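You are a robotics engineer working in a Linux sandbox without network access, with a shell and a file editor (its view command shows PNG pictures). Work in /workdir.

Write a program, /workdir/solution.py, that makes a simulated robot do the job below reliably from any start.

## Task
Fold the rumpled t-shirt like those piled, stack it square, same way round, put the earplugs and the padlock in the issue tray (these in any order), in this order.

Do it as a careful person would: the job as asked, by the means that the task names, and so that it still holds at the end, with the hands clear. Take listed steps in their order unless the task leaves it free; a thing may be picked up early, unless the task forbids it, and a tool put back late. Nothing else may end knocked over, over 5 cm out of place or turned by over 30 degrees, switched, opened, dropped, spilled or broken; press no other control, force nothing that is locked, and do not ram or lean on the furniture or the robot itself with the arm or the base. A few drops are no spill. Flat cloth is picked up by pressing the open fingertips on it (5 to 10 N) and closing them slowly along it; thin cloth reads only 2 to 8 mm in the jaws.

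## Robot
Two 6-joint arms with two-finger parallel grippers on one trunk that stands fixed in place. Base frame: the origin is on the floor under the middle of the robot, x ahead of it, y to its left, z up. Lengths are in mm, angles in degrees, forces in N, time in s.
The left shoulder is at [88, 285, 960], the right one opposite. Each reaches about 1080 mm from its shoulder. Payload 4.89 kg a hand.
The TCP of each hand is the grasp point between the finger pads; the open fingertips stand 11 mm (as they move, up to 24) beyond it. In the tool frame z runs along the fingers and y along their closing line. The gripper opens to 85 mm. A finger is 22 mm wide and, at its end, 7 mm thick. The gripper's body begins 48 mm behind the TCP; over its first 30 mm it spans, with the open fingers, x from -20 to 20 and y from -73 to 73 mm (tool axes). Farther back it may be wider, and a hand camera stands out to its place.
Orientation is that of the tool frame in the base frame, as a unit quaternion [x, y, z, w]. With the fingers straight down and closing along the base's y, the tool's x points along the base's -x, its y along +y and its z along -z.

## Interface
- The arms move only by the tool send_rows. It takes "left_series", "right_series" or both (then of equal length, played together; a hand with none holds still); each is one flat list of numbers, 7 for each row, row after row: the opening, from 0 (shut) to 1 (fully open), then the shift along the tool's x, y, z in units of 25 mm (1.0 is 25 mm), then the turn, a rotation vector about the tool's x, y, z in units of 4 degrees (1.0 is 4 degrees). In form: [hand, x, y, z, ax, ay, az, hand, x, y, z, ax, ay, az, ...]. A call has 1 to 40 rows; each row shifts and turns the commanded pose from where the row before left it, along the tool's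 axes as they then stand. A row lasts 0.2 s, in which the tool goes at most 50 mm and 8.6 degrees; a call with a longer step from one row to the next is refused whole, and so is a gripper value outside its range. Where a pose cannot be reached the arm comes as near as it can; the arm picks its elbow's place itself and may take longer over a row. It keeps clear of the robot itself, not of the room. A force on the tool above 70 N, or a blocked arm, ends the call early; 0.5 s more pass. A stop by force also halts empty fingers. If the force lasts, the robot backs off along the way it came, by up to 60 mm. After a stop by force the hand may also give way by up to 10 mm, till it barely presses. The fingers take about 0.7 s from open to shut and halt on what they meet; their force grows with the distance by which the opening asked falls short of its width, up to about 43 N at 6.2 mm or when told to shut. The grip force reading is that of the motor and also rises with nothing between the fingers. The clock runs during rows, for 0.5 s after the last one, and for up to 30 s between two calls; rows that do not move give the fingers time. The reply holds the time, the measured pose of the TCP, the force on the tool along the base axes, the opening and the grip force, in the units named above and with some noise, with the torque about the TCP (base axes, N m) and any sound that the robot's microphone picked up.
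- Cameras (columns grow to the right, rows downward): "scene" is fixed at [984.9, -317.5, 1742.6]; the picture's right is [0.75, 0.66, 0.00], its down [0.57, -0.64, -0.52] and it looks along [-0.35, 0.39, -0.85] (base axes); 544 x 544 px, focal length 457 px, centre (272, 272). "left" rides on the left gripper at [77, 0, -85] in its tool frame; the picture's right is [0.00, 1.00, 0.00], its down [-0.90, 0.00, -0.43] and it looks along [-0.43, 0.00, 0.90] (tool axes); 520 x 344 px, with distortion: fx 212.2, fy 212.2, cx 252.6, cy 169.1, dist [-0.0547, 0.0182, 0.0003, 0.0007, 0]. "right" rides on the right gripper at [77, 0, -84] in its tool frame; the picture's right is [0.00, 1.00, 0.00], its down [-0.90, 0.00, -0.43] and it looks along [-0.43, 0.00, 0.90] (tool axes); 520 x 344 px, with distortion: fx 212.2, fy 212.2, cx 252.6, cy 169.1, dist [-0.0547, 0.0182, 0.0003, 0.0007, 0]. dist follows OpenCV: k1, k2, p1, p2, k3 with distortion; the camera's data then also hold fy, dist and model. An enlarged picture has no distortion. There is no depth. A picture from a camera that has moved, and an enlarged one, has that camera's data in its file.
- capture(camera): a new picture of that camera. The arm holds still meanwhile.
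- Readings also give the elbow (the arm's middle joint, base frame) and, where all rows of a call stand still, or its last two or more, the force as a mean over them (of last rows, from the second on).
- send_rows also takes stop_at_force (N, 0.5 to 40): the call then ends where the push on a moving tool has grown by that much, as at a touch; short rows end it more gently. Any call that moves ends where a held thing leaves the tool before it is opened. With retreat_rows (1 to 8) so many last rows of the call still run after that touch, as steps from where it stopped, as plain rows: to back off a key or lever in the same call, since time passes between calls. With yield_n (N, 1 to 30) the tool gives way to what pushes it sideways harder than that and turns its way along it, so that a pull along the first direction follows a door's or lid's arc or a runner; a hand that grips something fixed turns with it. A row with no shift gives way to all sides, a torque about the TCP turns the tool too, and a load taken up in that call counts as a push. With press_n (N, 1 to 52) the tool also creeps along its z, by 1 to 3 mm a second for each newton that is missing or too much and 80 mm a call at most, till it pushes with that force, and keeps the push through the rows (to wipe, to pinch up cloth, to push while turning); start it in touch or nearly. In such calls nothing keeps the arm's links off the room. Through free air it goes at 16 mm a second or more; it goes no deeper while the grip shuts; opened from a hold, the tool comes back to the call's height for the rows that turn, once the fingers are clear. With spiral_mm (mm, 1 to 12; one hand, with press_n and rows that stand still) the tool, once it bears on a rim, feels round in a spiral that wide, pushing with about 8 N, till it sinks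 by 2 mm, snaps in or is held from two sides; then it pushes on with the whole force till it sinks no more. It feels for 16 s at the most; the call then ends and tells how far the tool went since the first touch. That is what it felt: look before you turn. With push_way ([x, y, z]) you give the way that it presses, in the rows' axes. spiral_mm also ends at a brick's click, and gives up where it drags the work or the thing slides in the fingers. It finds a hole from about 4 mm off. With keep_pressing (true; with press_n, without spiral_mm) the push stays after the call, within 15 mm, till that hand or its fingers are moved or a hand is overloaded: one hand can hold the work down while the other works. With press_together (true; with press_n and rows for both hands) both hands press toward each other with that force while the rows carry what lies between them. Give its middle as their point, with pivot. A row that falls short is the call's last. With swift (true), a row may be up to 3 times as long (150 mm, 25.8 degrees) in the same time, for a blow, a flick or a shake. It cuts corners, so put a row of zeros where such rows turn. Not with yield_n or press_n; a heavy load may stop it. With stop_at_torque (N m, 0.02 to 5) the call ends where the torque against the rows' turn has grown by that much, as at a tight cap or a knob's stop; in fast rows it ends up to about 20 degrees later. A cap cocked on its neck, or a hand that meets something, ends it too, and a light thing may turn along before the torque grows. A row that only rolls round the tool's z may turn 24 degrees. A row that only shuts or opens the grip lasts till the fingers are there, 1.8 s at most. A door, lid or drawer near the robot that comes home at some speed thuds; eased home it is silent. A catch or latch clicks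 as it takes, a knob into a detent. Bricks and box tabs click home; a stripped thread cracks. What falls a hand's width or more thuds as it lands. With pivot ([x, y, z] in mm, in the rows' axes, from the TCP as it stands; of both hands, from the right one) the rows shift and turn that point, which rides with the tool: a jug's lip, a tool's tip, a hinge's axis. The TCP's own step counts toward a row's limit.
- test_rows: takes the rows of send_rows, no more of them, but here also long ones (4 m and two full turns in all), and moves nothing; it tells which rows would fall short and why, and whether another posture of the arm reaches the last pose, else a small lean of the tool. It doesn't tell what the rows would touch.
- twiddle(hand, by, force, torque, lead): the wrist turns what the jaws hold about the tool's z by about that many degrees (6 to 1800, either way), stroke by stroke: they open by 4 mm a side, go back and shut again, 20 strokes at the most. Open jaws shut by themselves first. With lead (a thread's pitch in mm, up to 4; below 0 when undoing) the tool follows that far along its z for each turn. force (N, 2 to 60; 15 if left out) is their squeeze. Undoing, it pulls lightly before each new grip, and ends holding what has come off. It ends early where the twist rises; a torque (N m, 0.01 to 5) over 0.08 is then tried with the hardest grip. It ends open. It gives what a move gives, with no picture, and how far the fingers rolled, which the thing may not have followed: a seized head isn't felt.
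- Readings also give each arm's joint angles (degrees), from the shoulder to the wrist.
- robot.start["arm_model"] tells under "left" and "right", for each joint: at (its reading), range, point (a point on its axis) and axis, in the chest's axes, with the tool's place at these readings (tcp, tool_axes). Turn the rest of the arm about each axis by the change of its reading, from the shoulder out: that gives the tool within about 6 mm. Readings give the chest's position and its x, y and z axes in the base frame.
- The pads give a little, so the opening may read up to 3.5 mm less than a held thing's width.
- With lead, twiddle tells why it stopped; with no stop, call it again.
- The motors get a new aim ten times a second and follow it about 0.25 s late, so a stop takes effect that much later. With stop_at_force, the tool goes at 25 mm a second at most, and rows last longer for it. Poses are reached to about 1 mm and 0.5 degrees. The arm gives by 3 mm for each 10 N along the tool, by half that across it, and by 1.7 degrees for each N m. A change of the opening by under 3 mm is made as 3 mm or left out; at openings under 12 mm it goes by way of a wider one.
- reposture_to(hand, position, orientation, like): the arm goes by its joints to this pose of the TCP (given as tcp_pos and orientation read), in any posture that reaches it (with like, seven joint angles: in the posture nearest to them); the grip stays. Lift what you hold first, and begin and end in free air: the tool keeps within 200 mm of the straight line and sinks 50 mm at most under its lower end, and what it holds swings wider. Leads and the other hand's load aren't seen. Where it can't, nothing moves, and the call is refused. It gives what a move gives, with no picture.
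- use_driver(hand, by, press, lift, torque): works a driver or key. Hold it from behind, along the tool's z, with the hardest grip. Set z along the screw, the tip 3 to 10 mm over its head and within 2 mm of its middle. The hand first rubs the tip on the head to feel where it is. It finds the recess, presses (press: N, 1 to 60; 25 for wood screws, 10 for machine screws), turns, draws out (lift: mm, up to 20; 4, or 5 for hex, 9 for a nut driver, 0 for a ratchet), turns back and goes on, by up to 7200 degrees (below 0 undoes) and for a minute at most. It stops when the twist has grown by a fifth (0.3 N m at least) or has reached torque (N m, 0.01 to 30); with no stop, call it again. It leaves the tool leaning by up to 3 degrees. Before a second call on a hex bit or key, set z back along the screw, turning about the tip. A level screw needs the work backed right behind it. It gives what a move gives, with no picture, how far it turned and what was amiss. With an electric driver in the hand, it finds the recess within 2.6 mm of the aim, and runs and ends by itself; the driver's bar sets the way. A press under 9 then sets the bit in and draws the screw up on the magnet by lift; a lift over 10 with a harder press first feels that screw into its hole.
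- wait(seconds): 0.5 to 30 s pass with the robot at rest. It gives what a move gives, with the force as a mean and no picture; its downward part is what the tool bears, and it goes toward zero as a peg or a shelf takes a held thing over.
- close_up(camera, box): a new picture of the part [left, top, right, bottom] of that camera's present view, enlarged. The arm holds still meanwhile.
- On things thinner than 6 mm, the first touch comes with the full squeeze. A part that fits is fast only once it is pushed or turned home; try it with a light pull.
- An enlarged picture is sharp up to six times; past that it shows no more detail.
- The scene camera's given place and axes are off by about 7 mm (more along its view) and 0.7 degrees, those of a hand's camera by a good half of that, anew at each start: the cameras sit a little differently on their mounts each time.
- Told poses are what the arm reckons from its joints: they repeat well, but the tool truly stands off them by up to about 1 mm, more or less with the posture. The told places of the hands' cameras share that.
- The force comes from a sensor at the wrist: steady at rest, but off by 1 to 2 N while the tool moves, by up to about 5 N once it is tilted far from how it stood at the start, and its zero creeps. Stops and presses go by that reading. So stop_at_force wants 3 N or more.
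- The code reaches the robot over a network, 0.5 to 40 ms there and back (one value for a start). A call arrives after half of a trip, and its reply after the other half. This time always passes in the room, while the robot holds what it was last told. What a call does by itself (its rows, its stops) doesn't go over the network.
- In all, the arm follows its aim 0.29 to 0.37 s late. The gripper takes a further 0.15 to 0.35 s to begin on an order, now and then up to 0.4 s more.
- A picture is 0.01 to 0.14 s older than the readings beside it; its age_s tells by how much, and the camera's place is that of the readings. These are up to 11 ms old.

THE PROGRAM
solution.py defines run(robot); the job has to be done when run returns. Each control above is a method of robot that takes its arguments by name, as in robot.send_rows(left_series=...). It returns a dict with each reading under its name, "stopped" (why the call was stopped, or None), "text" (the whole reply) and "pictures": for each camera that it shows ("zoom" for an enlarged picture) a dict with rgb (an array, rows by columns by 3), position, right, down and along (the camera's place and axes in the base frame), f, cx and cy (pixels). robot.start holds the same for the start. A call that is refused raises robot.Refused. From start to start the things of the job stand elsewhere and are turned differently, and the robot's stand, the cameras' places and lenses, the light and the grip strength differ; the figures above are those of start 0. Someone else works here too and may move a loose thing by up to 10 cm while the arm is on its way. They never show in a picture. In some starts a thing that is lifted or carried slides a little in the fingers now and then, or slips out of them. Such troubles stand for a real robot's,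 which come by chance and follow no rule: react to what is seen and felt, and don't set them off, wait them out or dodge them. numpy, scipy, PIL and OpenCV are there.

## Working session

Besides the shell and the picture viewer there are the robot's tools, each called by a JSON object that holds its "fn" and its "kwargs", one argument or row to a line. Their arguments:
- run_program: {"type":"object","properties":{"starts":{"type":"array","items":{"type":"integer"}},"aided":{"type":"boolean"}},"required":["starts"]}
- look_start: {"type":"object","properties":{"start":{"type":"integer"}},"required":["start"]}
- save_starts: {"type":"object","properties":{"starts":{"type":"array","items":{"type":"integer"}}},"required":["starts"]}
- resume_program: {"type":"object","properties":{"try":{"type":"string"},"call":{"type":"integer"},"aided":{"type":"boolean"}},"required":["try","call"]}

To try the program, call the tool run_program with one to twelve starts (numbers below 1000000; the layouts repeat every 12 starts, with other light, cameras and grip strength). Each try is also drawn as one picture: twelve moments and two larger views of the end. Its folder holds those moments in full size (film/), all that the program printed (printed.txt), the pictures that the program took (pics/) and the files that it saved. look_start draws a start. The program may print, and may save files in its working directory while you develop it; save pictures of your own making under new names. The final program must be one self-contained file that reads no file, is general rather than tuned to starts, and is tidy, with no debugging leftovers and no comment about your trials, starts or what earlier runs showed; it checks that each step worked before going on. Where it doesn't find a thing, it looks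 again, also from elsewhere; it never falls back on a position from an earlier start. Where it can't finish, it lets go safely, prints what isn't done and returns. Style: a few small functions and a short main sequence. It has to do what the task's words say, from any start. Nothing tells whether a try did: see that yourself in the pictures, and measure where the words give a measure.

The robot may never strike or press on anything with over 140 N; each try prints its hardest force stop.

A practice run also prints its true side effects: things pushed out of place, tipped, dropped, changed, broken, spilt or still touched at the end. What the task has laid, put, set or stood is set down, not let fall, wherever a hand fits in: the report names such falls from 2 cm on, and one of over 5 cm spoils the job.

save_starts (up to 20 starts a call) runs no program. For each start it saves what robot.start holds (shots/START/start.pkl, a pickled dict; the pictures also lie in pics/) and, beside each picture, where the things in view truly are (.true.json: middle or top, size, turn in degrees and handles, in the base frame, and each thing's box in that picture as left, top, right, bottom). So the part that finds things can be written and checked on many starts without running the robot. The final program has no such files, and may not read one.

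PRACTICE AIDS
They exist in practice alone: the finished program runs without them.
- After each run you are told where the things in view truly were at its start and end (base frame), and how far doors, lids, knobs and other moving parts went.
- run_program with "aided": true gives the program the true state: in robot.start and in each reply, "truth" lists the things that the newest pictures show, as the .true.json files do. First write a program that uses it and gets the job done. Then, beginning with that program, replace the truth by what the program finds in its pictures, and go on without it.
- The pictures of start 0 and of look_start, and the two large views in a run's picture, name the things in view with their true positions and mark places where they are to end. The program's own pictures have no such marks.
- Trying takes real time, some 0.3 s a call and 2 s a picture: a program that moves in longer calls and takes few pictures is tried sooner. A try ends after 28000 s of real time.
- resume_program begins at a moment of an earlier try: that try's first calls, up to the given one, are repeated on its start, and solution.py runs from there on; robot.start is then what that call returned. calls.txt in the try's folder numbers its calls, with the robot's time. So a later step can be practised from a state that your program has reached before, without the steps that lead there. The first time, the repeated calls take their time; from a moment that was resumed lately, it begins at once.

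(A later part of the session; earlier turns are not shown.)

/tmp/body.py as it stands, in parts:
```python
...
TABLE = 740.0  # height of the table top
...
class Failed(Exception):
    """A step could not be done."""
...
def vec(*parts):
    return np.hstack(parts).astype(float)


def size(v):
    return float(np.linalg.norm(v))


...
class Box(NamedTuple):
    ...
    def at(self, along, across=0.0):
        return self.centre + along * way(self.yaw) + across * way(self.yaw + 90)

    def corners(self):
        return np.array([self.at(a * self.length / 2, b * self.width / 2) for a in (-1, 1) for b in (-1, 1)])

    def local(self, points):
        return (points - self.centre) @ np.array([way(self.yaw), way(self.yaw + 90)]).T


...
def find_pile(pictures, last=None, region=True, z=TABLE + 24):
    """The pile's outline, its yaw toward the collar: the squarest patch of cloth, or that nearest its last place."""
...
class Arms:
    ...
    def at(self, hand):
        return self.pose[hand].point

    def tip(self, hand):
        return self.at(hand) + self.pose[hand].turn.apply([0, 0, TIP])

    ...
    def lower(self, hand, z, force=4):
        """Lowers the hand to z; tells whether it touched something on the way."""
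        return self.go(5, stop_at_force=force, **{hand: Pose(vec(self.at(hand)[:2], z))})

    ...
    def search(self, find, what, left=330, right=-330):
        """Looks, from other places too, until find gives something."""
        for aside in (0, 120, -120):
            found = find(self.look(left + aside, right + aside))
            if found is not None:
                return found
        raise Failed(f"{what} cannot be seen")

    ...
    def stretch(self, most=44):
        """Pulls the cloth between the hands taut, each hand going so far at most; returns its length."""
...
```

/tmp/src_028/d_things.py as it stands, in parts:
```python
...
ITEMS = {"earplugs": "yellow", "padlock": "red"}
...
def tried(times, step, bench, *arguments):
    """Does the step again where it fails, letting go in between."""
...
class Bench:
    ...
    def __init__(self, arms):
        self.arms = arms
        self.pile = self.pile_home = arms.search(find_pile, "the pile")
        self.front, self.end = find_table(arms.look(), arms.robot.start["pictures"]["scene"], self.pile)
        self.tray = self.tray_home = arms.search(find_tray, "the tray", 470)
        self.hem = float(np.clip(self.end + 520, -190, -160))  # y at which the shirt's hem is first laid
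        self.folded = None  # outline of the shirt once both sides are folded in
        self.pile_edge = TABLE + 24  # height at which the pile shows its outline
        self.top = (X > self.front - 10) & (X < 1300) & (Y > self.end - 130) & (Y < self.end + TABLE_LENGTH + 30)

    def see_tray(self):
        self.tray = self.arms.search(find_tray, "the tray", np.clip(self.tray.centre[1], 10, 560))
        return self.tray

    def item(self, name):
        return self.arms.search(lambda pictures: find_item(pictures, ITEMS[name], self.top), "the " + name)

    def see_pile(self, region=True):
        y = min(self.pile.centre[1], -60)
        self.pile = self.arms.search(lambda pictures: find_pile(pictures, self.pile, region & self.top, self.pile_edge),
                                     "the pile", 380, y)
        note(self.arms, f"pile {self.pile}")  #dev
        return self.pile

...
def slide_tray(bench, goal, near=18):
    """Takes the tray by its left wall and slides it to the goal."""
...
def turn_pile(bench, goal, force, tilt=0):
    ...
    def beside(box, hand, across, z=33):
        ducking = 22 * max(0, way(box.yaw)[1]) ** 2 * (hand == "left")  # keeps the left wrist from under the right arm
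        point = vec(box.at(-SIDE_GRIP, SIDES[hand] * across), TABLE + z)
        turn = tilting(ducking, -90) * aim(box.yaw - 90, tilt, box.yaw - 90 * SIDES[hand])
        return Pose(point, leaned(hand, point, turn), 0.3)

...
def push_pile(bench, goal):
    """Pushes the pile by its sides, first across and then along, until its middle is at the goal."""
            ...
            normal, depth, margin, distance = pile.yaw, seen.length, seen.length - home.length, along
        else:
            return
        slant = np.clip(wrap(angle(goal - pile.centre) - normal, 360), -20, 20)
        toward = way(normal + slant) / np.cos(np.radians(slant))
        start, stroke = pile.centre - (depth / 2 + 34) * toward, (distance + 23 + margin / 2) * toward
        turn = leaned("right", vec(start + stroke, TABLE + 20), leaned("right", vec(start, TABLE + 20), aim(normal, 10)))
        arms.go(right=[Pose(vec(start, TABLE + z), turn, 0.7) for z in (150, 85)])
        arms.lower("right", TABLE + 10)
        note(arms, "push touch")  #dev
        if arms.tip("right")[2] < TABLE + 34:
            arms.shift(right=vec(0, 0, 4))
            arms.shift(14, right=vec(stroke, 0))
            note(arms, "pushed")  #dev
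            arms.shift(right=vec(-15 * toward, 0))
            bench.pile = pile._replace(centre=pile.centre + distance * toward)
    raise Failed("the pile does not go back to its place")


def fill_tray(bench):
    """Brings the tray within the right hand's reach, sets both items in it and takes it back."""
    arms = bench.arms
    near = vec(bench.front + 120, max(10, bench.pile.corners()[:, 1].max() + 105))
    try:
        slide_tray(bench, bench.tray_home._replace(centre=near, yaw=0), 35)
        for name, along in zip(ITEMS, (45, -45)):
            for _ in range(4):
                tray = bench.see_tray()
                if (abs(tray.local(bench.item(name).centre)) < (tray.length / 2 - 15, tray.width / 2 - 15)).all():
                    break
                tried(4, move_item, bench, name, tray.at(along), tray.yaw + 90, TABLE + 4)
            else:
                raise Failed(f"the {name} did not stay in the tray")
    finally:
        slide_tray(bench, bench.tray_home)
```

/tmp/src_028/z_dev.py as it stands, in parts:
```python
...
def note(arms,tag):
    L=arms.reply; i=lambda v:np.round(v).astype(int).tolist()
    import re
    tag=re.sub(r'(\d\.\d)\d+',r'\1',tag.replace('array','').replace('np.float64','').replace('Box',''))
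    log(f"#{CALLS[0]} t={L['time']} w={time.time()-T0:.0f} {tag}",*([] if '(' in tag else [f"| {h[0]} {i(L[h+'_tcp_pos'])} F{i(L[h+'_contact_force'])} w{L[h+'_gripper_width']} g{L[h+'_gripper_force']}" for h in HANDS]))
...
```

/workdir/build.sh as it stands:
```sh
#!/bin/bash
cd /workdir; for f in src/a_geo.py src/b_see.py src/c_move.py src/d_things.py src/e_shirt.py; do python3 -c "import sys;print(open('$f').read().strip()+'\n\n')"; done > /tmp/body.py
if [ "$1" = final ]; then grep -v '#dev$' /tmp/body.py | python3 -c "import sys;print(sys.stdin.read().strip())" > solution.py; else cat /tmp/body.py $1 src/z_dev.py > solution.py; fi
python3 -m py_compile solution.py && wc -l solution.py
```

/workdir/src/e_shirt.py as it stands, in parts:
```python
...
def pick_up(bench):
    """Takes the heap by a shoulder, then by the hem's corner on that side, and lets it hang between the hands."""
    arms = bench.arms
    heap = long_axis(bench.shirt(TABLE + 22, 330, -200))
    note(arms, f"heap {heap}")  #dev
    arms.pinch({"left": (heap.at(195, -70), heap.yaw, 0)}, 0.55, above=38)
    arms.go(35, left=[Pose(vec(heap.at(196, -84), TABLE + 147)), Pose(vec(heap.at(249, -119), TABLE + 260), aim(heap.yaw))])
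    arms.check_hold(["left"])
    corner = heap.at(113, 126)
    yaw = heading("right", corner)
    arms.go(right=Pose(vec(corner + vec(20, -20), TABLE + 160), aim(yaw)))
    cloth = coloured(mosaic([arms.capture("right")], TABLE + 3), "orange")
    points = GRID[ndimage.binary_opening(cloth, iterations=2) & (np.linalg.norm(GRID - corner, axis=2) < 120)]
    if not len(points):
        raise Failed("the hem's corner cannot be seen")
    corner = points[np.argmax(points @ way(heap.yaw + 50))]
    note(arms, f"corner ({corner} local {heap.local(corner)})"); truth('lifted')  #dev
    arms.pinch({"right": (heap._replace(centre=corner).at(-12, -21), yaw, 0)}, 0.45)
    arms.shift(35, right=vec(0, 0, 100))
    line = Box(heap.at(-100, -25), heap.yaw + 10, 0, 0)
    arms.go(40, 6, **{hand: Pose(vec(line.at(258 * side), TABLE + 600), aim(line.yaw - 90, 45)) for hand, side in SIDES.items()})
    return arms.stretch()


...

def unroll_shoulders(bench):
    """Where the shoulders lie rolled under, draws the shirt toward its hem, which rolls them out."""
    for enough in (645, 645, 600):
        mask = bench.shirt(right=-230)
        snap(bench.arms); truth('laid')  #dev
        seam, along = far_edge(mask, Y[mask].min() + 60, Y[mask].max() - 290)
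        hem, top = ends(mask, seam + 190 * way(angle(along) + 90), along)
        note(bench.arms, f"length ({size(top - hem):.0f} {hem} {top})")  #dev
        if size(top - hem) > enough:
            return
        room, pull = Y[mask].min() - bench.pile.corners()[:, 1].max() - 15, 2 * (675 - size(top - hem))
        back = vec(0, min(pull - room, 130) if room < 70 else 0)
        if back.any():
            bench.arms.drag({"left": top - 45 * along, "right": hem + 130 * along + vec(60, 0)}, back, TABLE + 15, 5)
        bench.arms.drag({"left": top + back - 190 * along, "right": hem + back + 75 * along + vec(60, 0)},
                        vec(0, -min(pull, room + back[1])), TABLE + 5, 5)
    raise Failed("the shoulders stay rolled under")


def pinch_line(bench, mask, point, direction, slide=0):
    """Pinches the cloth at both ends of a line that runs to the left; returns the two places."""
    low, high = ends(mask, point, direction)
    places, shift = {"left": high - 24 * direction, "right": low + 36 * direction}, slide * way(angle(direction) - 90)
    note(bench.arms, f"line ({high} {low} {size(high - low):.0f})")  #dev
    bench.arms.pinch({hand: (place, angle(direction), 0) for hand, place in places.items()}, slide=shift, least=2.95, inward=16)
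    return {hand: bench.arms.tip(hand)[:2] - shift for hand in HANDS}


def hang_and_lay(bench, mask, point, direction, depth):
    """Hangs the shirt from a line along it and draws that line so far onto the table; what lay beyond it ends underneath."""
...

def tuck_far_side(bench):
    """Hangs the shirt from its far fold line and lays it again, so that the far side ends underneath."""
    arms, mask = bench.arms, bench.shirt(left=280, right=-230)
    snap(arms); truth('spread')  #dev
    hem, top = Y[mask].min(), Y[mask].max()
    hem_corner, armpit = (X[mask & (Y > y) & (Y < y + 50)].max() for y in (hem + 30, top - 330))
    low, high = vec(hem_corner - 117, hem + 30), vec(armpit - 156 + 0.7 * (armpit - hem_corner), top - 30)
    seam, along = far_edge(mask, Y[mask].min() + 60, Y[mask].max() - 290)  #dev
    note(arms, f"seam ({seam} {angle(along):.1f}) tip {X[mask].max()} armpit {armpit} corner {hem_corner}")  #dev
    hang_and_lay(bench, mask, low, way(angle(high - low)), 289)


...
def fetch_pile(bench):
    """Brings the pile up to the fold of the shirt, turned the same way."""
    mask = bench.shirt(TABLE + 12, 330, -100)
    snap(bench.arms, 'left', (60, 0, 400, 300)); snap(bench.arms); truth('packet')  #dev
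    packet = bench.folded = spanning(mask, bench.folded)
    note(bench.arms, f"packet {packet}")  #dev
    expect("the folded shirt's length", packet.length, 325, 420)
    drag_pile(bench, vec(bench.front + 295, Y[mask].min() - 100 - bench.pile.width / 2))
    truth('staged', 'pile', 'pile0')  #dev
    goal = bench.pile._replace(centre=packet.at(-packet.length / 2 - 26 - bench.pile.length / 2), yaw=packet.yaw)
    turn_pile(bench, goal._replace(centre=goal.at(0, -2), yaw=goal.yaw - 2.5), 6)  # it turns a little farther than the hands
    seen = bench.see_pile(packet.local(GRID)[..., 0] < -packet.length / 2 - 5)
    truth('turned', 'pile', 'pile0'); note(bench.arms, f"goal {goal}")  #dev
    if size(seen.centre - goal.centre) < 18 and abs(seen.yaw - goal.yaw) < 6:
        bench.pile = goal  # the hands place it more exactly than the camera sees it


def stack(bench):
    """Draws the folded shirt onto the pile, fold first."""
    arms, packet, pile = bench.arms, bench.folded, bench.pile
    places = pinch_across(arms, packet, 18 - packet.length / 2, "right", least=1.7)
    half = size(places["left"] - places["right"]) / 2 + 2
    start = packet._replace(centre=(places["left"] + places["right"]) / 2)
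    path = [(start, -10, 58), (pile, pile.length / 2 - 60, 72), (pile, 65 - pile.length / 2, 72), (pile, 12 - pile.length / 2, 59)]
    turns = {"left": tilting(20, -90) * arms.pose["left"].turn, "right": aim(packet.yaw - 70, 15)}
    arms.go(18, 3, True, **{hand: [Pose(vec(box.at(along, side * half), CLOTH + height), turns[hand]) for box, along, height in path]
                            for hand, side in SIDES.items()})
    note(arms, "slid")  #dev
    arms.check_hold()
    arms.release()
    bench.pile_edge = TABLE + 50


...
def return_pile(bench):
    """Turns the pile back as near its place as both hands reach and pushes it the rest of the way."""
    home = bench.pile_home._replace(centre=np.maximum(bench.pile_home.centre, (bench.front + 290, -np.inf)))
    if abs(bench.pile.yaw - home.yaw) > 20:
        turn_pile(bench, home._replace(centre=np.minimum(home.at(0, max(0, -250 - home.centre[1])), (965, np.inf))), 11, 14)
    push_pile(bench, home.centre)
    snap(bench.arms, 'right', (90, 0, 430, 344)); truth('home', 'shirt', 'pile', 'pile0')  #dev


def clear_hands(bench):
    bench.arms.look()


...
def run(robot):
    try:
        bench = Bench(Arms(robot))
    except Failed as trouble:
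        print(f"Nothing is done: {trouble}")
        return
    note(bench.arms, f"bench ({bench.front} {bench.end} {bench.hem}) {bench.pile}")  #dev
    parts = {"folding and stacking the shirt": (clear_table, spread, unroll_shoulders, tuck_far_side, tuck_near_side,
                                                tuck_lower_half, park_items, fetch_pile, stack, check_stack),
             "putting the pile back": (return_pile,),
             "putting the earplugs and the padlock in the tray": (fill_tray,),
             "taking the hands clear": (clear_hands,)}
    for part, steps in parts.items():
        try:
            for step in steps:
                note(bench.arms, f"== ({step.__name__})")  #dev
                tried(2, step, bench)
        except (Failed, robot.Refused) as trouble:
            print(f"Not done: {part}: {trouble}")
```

```bash
cd /workdir && cat dev/nums.py | head -30; python3 dev/nums.py 028; python3 dev/nums.py 027; python3 dev/ret.py 028; python3 dev/shoulder.py 028
```

```text
import sys,glob,re,numpy as np,os
def nums(s): return [float(v) for v in re.findall(r'-?\d+\.?\d*',s)]
for d in sorted(glob.glob(f'/workdir/runs/{sys.argv[1]}_*'),key=lambda p:int(re.findall(r'\d+',p)[-1])):
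    L=open(d+'/log.txt').read().split('\n'); g=lambda k:next((nums(l.split(k,1)[1]) for l in L if k in l),None)
    def across(p,c,yaw): return (np.array(p[:2])-c[:2])@[np.sin(np.radians(yaw)),-np.cos(np.radians(yaw))]
    o=os.path.basename(d)[9:]
    if g('length ('): o+=f" len {g('length (')[0]:.0f}"
    s,t=g(' seam ('),g('spread own')
    if s: o+=f" | seam yaw {s[2]} neck {across(t[12:],np.array(s),s[2]):.0f} H2 {across(t[3:],np.array(s),s[2]):.0f} line {g(' line (')[4]:.0f}"
    s,t=g('far fold ('),g('fold1 own')
    if s: o+=f" | fold1 yaw {s[2]} neck {across(t[12:],np.array(s),s[2]):.0f} H2 {across(t[3:],np.array(s),s[2]):.0f}"
    s,t=g(' strip ('),g('fold2 own')
    if s: o+=f" | strip {s[3]:.0f}x{s[4]:.0f} top y {s[1]+s[3]/2:.0f} neck {across(t[12:],np.array(s),s[2]):.0f} z {t[-1]:.0f}"
    s,t=g(' packet ('),g('packet own')
    if s: o+=f" | packet {s[3]:.0f}x{s[4]:.0f} neck {across(t[12:],np.array(s),s[2]):.0f} z {t[16]:.0f} hem y {t[1]-s[1]+s[3]/2:.0f},{t[4]-s[1]+s[3]/2:.0f}"
    print(o)
132 len 543 | seam yaw 95.6 neck -264 H2 1 line 648 | fold1 yaw 91.3 neck -120 H2 -110 | strip 668x258 top y 445 neck 17 z 773 | packet 368x258 neck 13 z 790 hem y 30,30
133 len 546 | seam yaw 93.7 neck -259 H2 -3 line 644 | fold1 yaw 89.1 neck -126 H2 -115 | strip 665x264 top y 428 neck 6 z 763 | packet 364x264 neck 1 z 792 hem y 51,32
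134 len 558 | seam yaw 94.1 neck -265 H2 -1 line 642 | fold1 yaw 89.7 neck -132 H2 -114 | strip 682x268 top y 456 neck 4 z 772 | packet 367x268 neck 12 z 785 hem y 25,30
135 len 562 | seam yaw 92.5 neck -262 H2 -1 line 657 | fold1 yaw 90.1 neck -122 H2 -107 | strip 680x262 top y 458 neck 5 z 768 | packet 378x262 neck 1 z 790 hem y 52,32
136 len 590 | seam yaw 91.9 neck -260 H2 -5 line 660 | fold1 yaw 90.6 neck -126 H2 -109 | strip 673x268 top y 441 neck 8 z 763 | packet 364x268 neck 1 z 788 hem y 33,26
137 len 554 | seam yaw 94.0 neck -273 H2 -7 line 634 | fold1 yaw 90.4 neck -118 H2 -114 | strip 678x258 top y 445 neck 16 z 763 | packet 365x258 neck 10 z 787 hem y 48,20
138 len 555 | seam yaw 93.5 neck -261 H2 9 line 640 | fold1 yaw 90.3 neck -120 H2 -112 | strip 670x274 top y 442 neck 11 z 765 | packet 373x274 neck 13 z 783 hem y 59,65
139 len 574 | seam yaw 95.3 neck -283 H2 -1 line 644 | fold1 yaw 92.4 neck -131 H2 -119 | strip 674x262 top y 438 neck 4 z 763 | packet 376x262 neck 6 z 782 hem y 65,55
140 len 560 | seam yaw 96.0 neck -264 H2 -6 line 651 | fold1 yaw 91.1 neck -119 H2 -109 | strip 679x262 top y 428 neck 17 z 767 | packet 381x262 neck 17 z 784 hem y 84,69
141 len 537
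142 len 567 | seam yaw 91.5 neck -249 H2 -5 line 654 | fold1 yaw 90.1 neck -136 H2 -104 | strip 672x252 top y 442 neck -2 z 765 | packet 378x252 neck 4 z 792 hem y 63,53
143
120 len 563 | seam yaw 96.4 neck -271 H2 3 line 644 | fold1 yaw 90.4 neck -142 H2 -118 | strip 668x264 top y 432 neck -13 z 776 | packet 365x264 neck -20 z 789 hem y 34,48
121 len 556 | seam yaw 95.0 neck -256 H2 -2 line 657 | fold1 yaw 89.9 neck -143 H2 -91 | strip 668x262 top y 430 neck -16 z 765 | packet 362x262 neck -22 z 784 hem y 26,49
122 len 553 | seam yaw 95.3 neck -259 H2 0 line 653 | fold1 yaw 89.0 neck -140 H2 -103 | strip 676x264 top y 433 neck -16 z 767 | packet 365x264 neck -9 z 782 hem y 46,36
123 len 567 | seam yaw 92.2 neck -288 H2 -6 line 655 | fold1 yaw 89.6 neck -156 H2 -110 | strip 676x264 top y 439 neck -20 z 770 | packet 374x264 neck -25 z 785 hem y 53,55
124 len 549 | seam yaw 92.4 neck -238 H2 1 line 643 | fold1 yaw 89.3 neck -116 H2 -96 | strip 661x262 top y 430 neck 12 z 769 | packet 366x262 neck 14 z 786 hem y 58,38
125 len 565 | seam yaw 94.2 neck -251 H2 0 line 657 | fold1 yaw 90.0 neck -131 H2 -103 | strip 678x266 top y 431 neck -2 z 768 | packet 369x266 neck -7 z 782 hem y 54,46
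126 len 559 | seam yaw 94.3 neck -270 H2 -16 line 647 | fold1 yaw 91.4 neck -129 H2 -97 | strip 677x262 top y 449 neck -0 z 768 | packet 374x262 neck 1 z 786 hem y 85,58
127 len 612 | seam yaw 89.4 neck -282 H2 14 line 638 | fold1 yaw 87.3 neck -172 H2 -97 | strip 688x268 top y 444 neck -38 z 766 | packet 367x268 neck -37 z 791 hem y 28,72
128 len 559 | seam yaw 96.6 neck -271 H2 -5 line 636 | fold1 yaw 91.3 neck -150 H2 -104 | strip 671x264 top y 442 neck -14 z 773 | packet 362x264 neck -25 z 789 hem y 27,46
129 len 555 | seam yaw 92.9 neck -263 H2 5 line 654 | fold1 yaw 88.3 neck -135 H2 -109 | strip 667x272 top y 424 neck 1 z 764 | packet 371x272 neck 4 z 787 hem y 57,62
130 len 573 | seam yaw 92.6 neck -240 H2 -9 line 647 | fold1 yaw 88.8 neck -143 H2 -106 | strip 692x252 top y 455 neck -10 z 780 | packet 373x252 neck -10 z 793 hem y 57,46
131 len 560 | seam yaw 93.7 neck -253 H2 -7 line 663 | fold1 yaw 88.8 neck -123 H2 -110 | strip 692x254 top y 429 neck 8 z 782 | packet 366x254 neck 9 z 798 hem y 58,32
132 x970 10/9 d305 > 13/9 d313 hands 8  | shirt   0   4 low 15  -6 -4 at 915 -252 8 | shirt   0   9 low 15  -8 -4 at 929 -357 11
133 x988 12/10 d306 > 13/10 d317 hands -1  | shirt  -0   6 low 17   6 -4 at 969 -253 -2 | shirt  -0   8 low 19  -0 -4 at 971 -427 2 | shirt  -0   8 low 18  -3 -4 at 967 -510 5
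134 x941 11/10 d307 > 11/11 d321 hands -9  | shirt  -1   1 low 14   7 -4 at 961 -253 -8 | shirt  -2   3 low 16  -1 -2 at 943 -433 -7 | shirt  -2   4 low 16  -2 -2 at 941 -490 -3
135 x898 12/10 d312 > 16/8 d311 hands 3  | shirt   3   4 low 12 -12  2 at 908 -250 5 | shirt   3   4 low 11  -8  2 at 918 -400 9
136 x906 11/13 d312 > 12/9 d312 hands 10  | shirt   0   2 low 17  -9 -3 at 846 -256 10 | shirt   0   4 low 15  -2 -3 at 891 -421 15 | shirt   0   3 low 12   2 -3 at 909 -505 19
137 x917 10/8 d310 > 12/11 d315 hands -3  | shirt  -1  -1 low 16   6 -3 at 870 -249 -2 | shirt  -1   1 low 19   2 -3 at 857 -292 -3
138 x947 10/12 d308 > 8/8 d313 hands -6  | shirt   0   4 low 16   1 -4 at 975 -254 -7 | shirt  -1   7 low 16   2 -4 at 977 -391 -3
139 x960 10/13 d307 > 11/8 d307 hands 2  | shirt   1   6 low 18  -4 -4 at 908 -252 3 | shirt  -1   8 low 17  -7 -4 at 913 -356 5
028_start132 d 120 pinch [784.0, 288.0] ideal-tip -236 -armpit -162 -corner -192 -neck 130
028_start133 d 126 pinch [848.0, 198.0] ideal-tip -238 -armpit -162 -corner -184 -neck 115
028_start134 d 132 pinch [798.0, 207.0] ideal-tip -212 -armpit -164 -corner -184 -neck 122
028_start135 d 122 pinch [746.0, 251.0] ideal-tip -242 -armpit -152 -corner -166 -neck 122
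028_start136 d 126 pinch [769.0, 280.0] ideal-tip -249 -armpit -149 -corner -157 -neck 120
028_start137 d 118 pinch [755.0, 333.0] ideal-tip -219 -armpit -157 -corner -185 -neck 129
028_start138 d 120 pinch [794.0, 240.0] ideal-tip -238 -armpit -154 -corner -172 -neck 123
028_start139 d 131 pinch [814.0, 306.0] ideal-tip -199 -armpit -171 -corner -199 -neck 139
028_start140 d 119 pinch [750.0, 254.0] ideal-tip -227 -armpit -161 -corner -193 -neck 135
028_start142 d 136 pinch [847.0, 364.0] ideal-tip -251 -armpit -163 -corner -171 -neck 93Traceback (most recent call last):
  File "/workdir/dev/ret.py", line 17, in <module>
    sq=nums(next(l for l in L[k:] if 'squeezed' in l).split('|',1)[1]); t=nums(next(l for l in L[k:] if ' turned |' in l).split('|',1)[1])
            ~~~~^^^^^^^^^^^^^^^^^^^^^^^^^^^^^^^^^^^^^
StopIteration
```

```bash
cd /workdir && cat dev/fin.py | head -40; python3 dev/fin.py 028 home 5 132,133,134,135,136,137,138,139,142
```

```text
import sys,glob,os,re; sys.path.insert(0,'/workdir/dev')
from vis import *
# usage: fin.py run stage(stacked|home) cols [starts] [scale]: zoom laid onto the pile's top in the pile's frame, with the top slab's true outline
run,stage,cols=sys.argv[1],sys.argv[2],int(sys.argv[3]); only=[int(i) for i in sys.argv[4].split(',')] if len(sys.argv)>4 and sys.argv[4]!='-' else None
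s=float(sys.argv[5]) if len(sys.argv)>5 else .9
nums=lambda t:[float(v) for v in re.findall(r'-?\d+\.?\d*',t)]
ims=[]
for d in sorted(glob.glob(f'/workdir/runs/{run}_*'),key=lambda p:int(re.findall(r'\d+',p)[-1])):
    if only and int(re.findall(r'\d+',d)[-1]) not in only: continue
    L=open(d+'/log.txt').read().split('\n'); g=lambda k:next((nums(l.split(k,1)[1]) for l in L if k in l),None)
    P,P0,S=g(stage+' pile ['),g(stage+' pile0 ['),g(stage+' own')
    zs=sorted(glob.glob(d+'/pics/*zoom.png'),key=lambda f:int(os.path.basename(f).split('_')[0]))
    if not P or len(zs)<2: continue
    p=load(zs[1 if stage=='stacked' else 2]); c=np.array(P[:2]); a=np.radians(P[3]+90); u=np.array([np.cos(a),np.sin(a)]); v=np.array([u[1],-u[0]])
    A,B=np.meshgrid(np.arange(240,-240,-s),np.arange(-200,200,s),indexing='ij')
    W=c+A[...,None]*u+B[...,None]*v
    uv=np.nan_to_num(project(p,np.dstack([W,np.full_like(A,786)])),nan=-9).astype(np.float32)
    im=np.ascontiguousarray(cv2.remap(p['rgb'],uv[...,0]-.5,uv[...,1]-.5,cv2.INTER_CUBIC))
    px=lambda al,ac:(int((ac+200)/s),int((240-al)/s))
    cv2.rectangle(im,px(186,-143),px(-186,143),(255,255,255),1)
    loc=lambda q:((np.array(q[:2])-c)@u,(np.array(q[:2])-c)@v)
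    pts=[loc(S[i:i+2]) for i in (0,3,6,9,12)]; cs=[loc(S[i:i+2]) for i in (17,20,23,26)]
    for q in pts: cv2.circle(im,px(*q),3,(0,255,0),1)
    for q in cs: cv2.circle(im,px(*q),3,(0,255,255),-1)
    cv2.putText(im,f'{os.path.basename(d)[9:]} top {S[16]:.0f}',(10,20),0,.6,(255,255,255),2); ims.append(im)
    print(os.path.basename(d)[9:],'top',S[16],'open',S[15],'neck',np.round(pts[4]),'corners',np.round(cs).astype(int).tolist(),'hem',np.round(pts[:2]).astype(int).tolist(),'low slab',np.round(loc(P0)),P0[3]-P[3])
sheet(ims,cols,'/workdir/pics/t.png',1)
132 top 813.0 open 0.29 neck [179.   5.] corners [[152, -144], [-168, -125], [-172, 135], [169, 142]] hem [[96, -53], [114, 29]] low slab [15. -8.] -4.0
133 top 816.0 open 0.29 neck [171.  -7.] corners [[150, -151], [-173, -125], [-173, 138], [164, 133]] hem [[85, -28], [98, 39]] low slab [18. -3.] -4.0
134 top 814.0 open 0.29 neck [156.  17.] corners [[-175, -138], [-189, 140], [127, 164], [139, -123]] hem [[110, -56], [95, 46]] low slab [16. -2.] -2.0
135 top 815.0 open 0.3 neck [188.   6.] corners [[165, -147], [-163, -129], [-158, 138], [176, 135]] hem [[107, -64], [122, 53]] low slab [11. -8.] 2.0
136 top 814.0 open 0.29 neck [154.  -5.] corners [[137, -149], [-168, -136], [-180, 135], [147, 135]] hem [[100, -33], [104, 46]] low slab [12.  2.] -3.0
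137 top 819.0 open 0.29 neck [171.  15.] corners [[-155, -147], [-178, 120], [152, 146], [162, -136]] hem [[99, -31], [112, 29]] low slab [19.  2.] -3.0
138 top 813.0 open 0.31 neck [170.  19.] corners [[-170, -140], [-185, 146], [155, 164], [146, -135]] hem [[91, -49], [83, 49]] low slab [16.  2.] -4.0
139 top 815.0 open 0.3 neck [179.  22.] corners [[178, -118], [-167, -130], [-169, 143], [152, 163]] hem [[86, -24], [97, 43]] low slab [17. -7.] -4.0
142 top 813.0 open 0.29 neck [177.  14.] corners [[175, -119], [-170, -121], [-171, 131], [153, 155]] hem [[105, -23], [107, 48]] low slab [ 9. -5.] -4.0
```

View /workdir/pics/t.png

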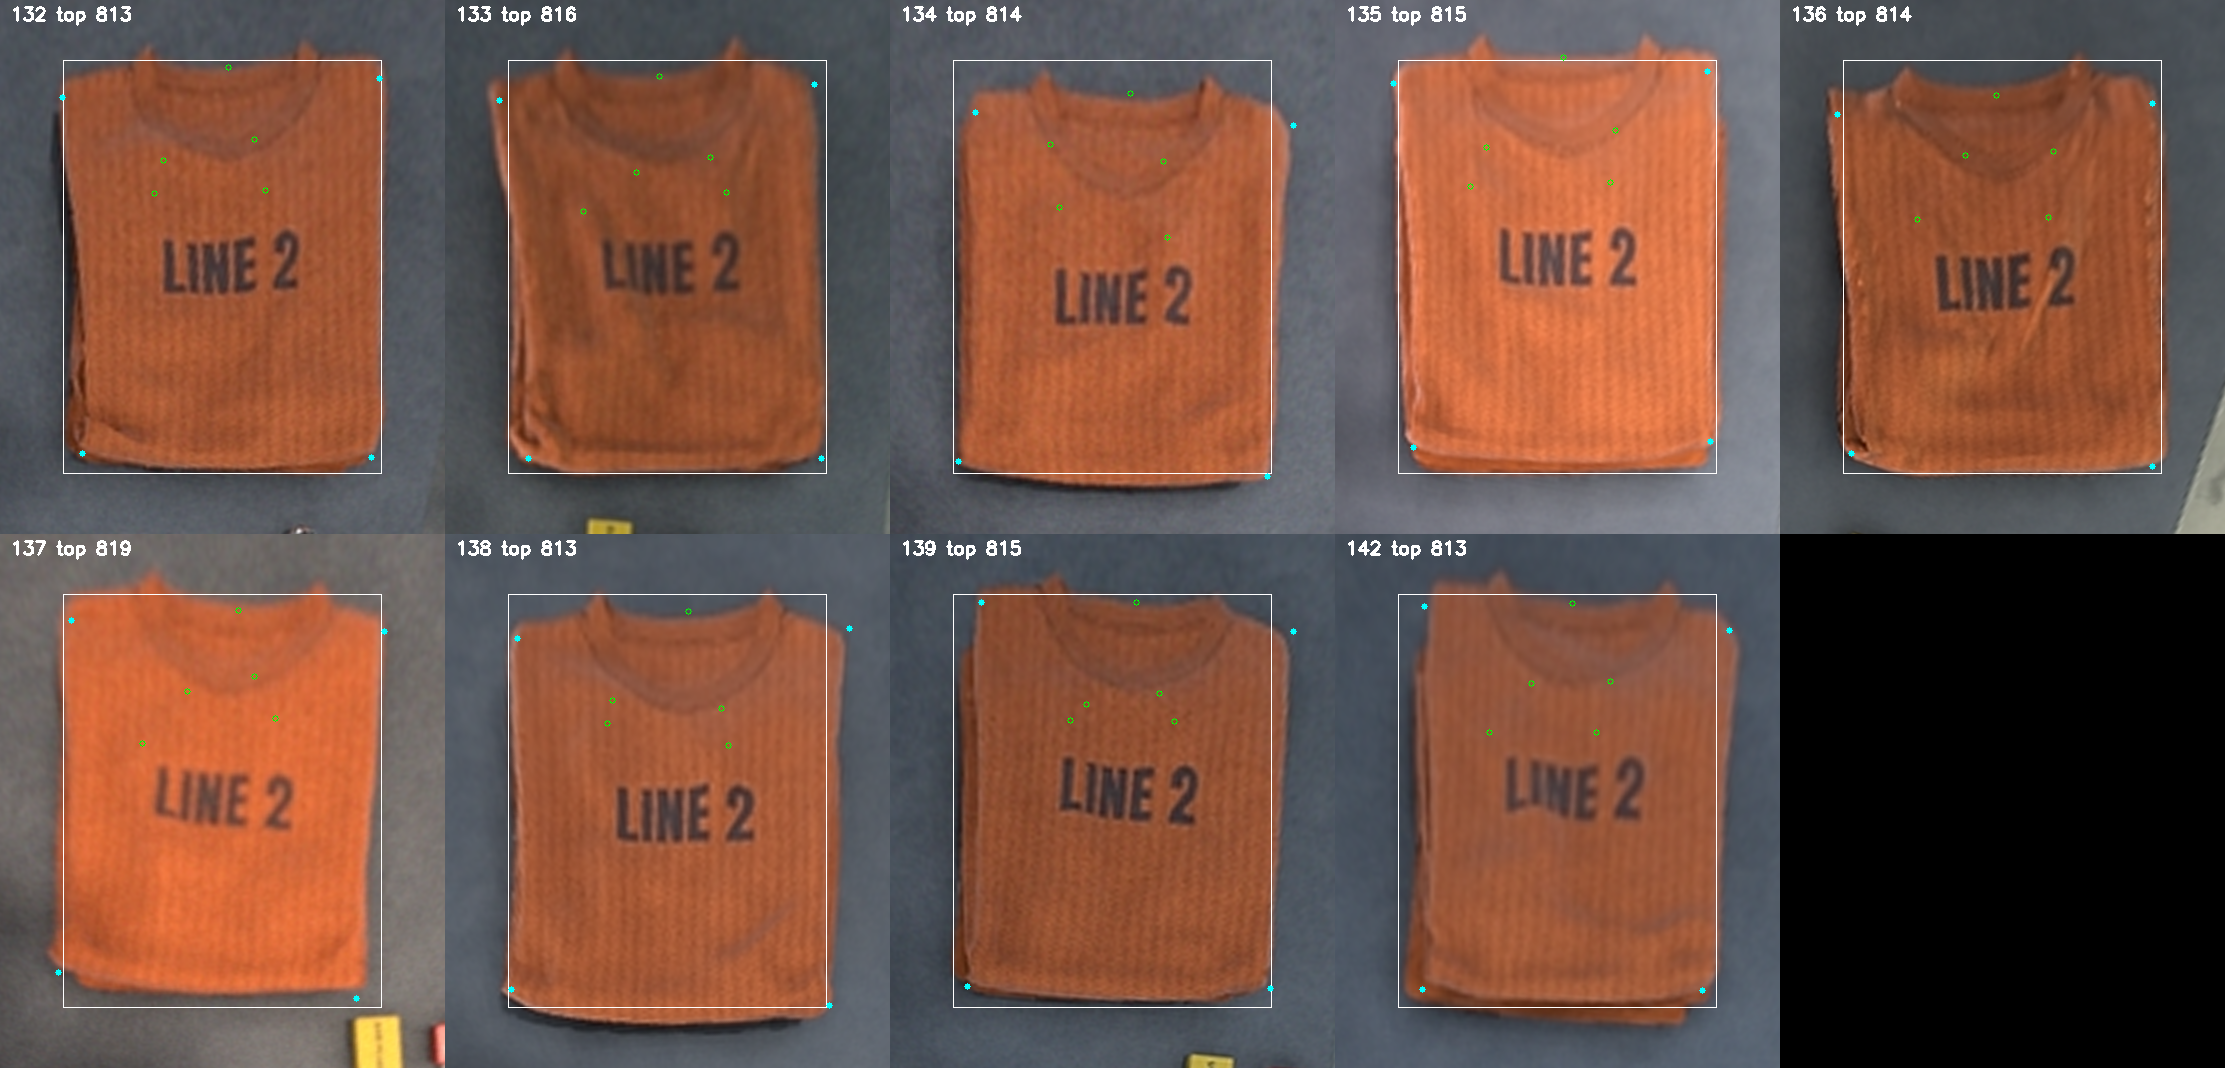

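```bash
cd /workdir && python3 - <<'E'
import sys; sys.path.insert(0,'dev'); from ed import sub
s=open('src/e_shirt.py').read()
a=s.index('def unroll_shoulders'); b=s.index('def pinch_line'); c=s.index('def tuck_far_side')
unroll=s[a:b]; s=s[:a]+s[b:c]+unroll+s[c:]
open('src/e_shirt.py','w').write(s)
sub('e_shirt.py',
'    return arms.stretch()\n','    return arms.stretch(10)\n',
'''    """Where the shoulders lie rolled under, draws the shirt toward its hem, which rolls them out."""
    for enough in (645, 645, 600):''',
'''    """Where the shoulders lie rolled under, draws the shirt toward its hem to roll them out, or else hangs it out anew."""
    for dragged, enough in enumerate((645, 645, 600)):''',
'''            return
        room, pull =''','''            return
        if dragged and size(top - hem) < 585:
            hang_and_lay(bench, mask, seam - vec(18, 0), along, 325)
            continue
        room, pull =''',
'goal._replace(centre=goal.at(0, -2), yaw','goal._replace(centre=goal.at(0, -6), yaw',
'    bench.pile_edge = TABLE + 50\n','    bench.stacked = True\n',
'    push_pile(bench, home.centre)\n','    (push_pile if bench.stacked else drag_pile)(bench, home.centre)\n',
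'''def clear_hands(bench):''','''def return_tray(bench):
    slide_tray(bench, bench.tray_home)


def clear_hands(bench):''',
'''             "taking the hands clear"''','''             "putting the tray back": (return_tray,),
             "taking the hands clear"''')
sub('d_things.py',
'''        self.pile_edge = TABLE + 24  # height at which the pile shows its outline
''','''        self.stacked = False
''',
'''        y = min(self.pile.centre[1], -60)
        self.pile = self.arms.search(lambda pictures: find_pile(pictures, self.pile, region & self.top, self.pile_edge),
                                     "the pile", 380, y)''',
'''        y, z = min(self.pile.centre[1], -60), TABLE + (50 if self.stacked else 24)
        self.pile = self.arms.search(lambda pictures: find_pile(pictures, self.pile, region & self.top, z), "the pile", 380, y)''',
'ducking = 22 * max(','ducking = (22 + tilt / 2) * max(',
'''        arms.lower("right", TABLE + 10)
        note(arms, "push touch")  #dev
        if arms.tip("right")[2] < TABLE + 34:
''','''        if arms.lower("right", TABLE + 10) and arms.tip("right")[2] < TABLE + 34:  # the fingertips found the bare table
''',
'''    """Brings the tray within the right hand's reach, sets both items in it and takes it back."""
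    arms = bench.arms
    near = vec(bench.front + 120, max(10, bench.pile.corners()[:, 1].max() + 105))
    try:
        slide_tray(bench, bench.tray_home._replace(centre=near, yaw=0), 35)
        for name, along in zip(ITEMS, (45, -45)):
            for _ in range(4):
                tray = bench.see_tray()
                if (abs(tray.local(bench.item(name).centre)) < (tray.length / 2 - 15, tray.width / 2 - 15)).all():
                    break
                tried(4, move_item, bench, name, tray.at(along), tray.yaw + 90, TABLE + 4)
            else:
                raise Failed(f"the {name} did not stay in the tray")
    finally:
        slide_tray(bench, bench.tray_home)
''','''    """Brings the tray within the right hand's reach and sets both items in it."""
    if not bench.stacked:
        raise Failed("the shirt lies in the tray's way")
    near = vec(bench.front + 120, max(10, bench.pile.corners()[:, 1].max() + 105))
    slide_tray(bench, bench.tray_home._replace(centre=near, yaw=0), 35)
    for name, along in zip(ITEMS, (45, -45)):
        for _ in range(4):
            tray = bench.see_tray()
            if (abs(tray.local(bench.item(name).centre)) < (tray.length / 2 - 15, tray.width / 2 - 15)).all():
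                break
            tried(4, move_item, bench, name, tray.at(along), tray.yaw + 90, TABLE + 4)
        else:
            raise Failed(f"the {name} did not stay in the tray")
''')
E
grep -h "push touch" runs/02[78]_*/log.txt | sed 's/.*| r //' | awk '{print $3}' | sort | uniq -c; grep -h -B1 "push touch" runs/028_start132/log.txt | cut -c1-200; ./build.sh; cat /tmp/d.py; python3 /tmp/d.py 2>&1 | tail -5
```

```text
      1 749]
      3 750]
      6 760]
      3 761]
      2 763]
      1 764]
      5 765]
      3 766]
      2 767]
      1 769]
      1 770]
      3 771]
      2 772]
      1 775]
    back pile0 [929, -244, 749] -86.0
#217 t=392.9 w=2443 push touch | l [683, 378, 1246] F[0, 0, 0] w85.1 g0.0 | r [912, -66, 765] F[0, 0, 1] w60.5 g0.1
941 solution.py
import sys; sys.path.insert(0,'/workdir/dev')
from dry import *
G,r,st=setup(0,12); a=G['Arms'](r); b=G['Bench'](a)
attempt(G['clear_table'],b)
st['idx']=('002','003')
class P:
    pass
oc=a.capture
def cap(h):
    if a.at('right')[2]<950 and h=='right': return load('/workdir/runs/009_start12/pics/032_right.png')
    return oc(h)
a.capture=cap
attempt(G['spread'],b); a.capture=oc
st['idx']=('049','050'); b.see_pile()
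for idx,f in ((('049','050'),'tuck_far_side'),(('068','069'),'tuck_near_side'),(('084','085'),'tuck_lower_half')):
    st['idx']=idx; attempt(G[f],b)
st['idx']=('100','101'); G['drag_pile']=lambda *a:None; tp=G['turn_pile']
G['turn_pile']=lambda b,g,*f:(attempt(tp,b,g,*f))
attempt(G['fetch_pile'],b); attempt(G['stack'],b); attempt(G['check_stack'],b); attempt(G['return_pile'],b); attempt(G['let_go'],b)
print(open('/tmp/log.txt').read()[-6000:])
#190 t=287.9 w=7 pile (centre=([ 977., -359.]), yaw=7.8, length=341.2, width=277.9)
    back own [[758, 264, 743], [861, 79, 755], [821, 199, 741], [827, 369, 741]] neck [894, 227, 742] open 0.26 top 804.0
#195 t=298.6 w=7 pile (centre=([ 977., -359.]), yaw=7.8, length=341.2, width=277.9)
    back own [[758, 264, 743], [861, 79, 755], [821, 199, 741], [827, 369, 741]] neck [894, 227, 742] open 0.26 top 804.0
```

```bash
cd /workdir && rm -rf /tmp/src_032 && cp -r src /tmp/src_032 && ./build.sh
```

```text
941 solution.py
```

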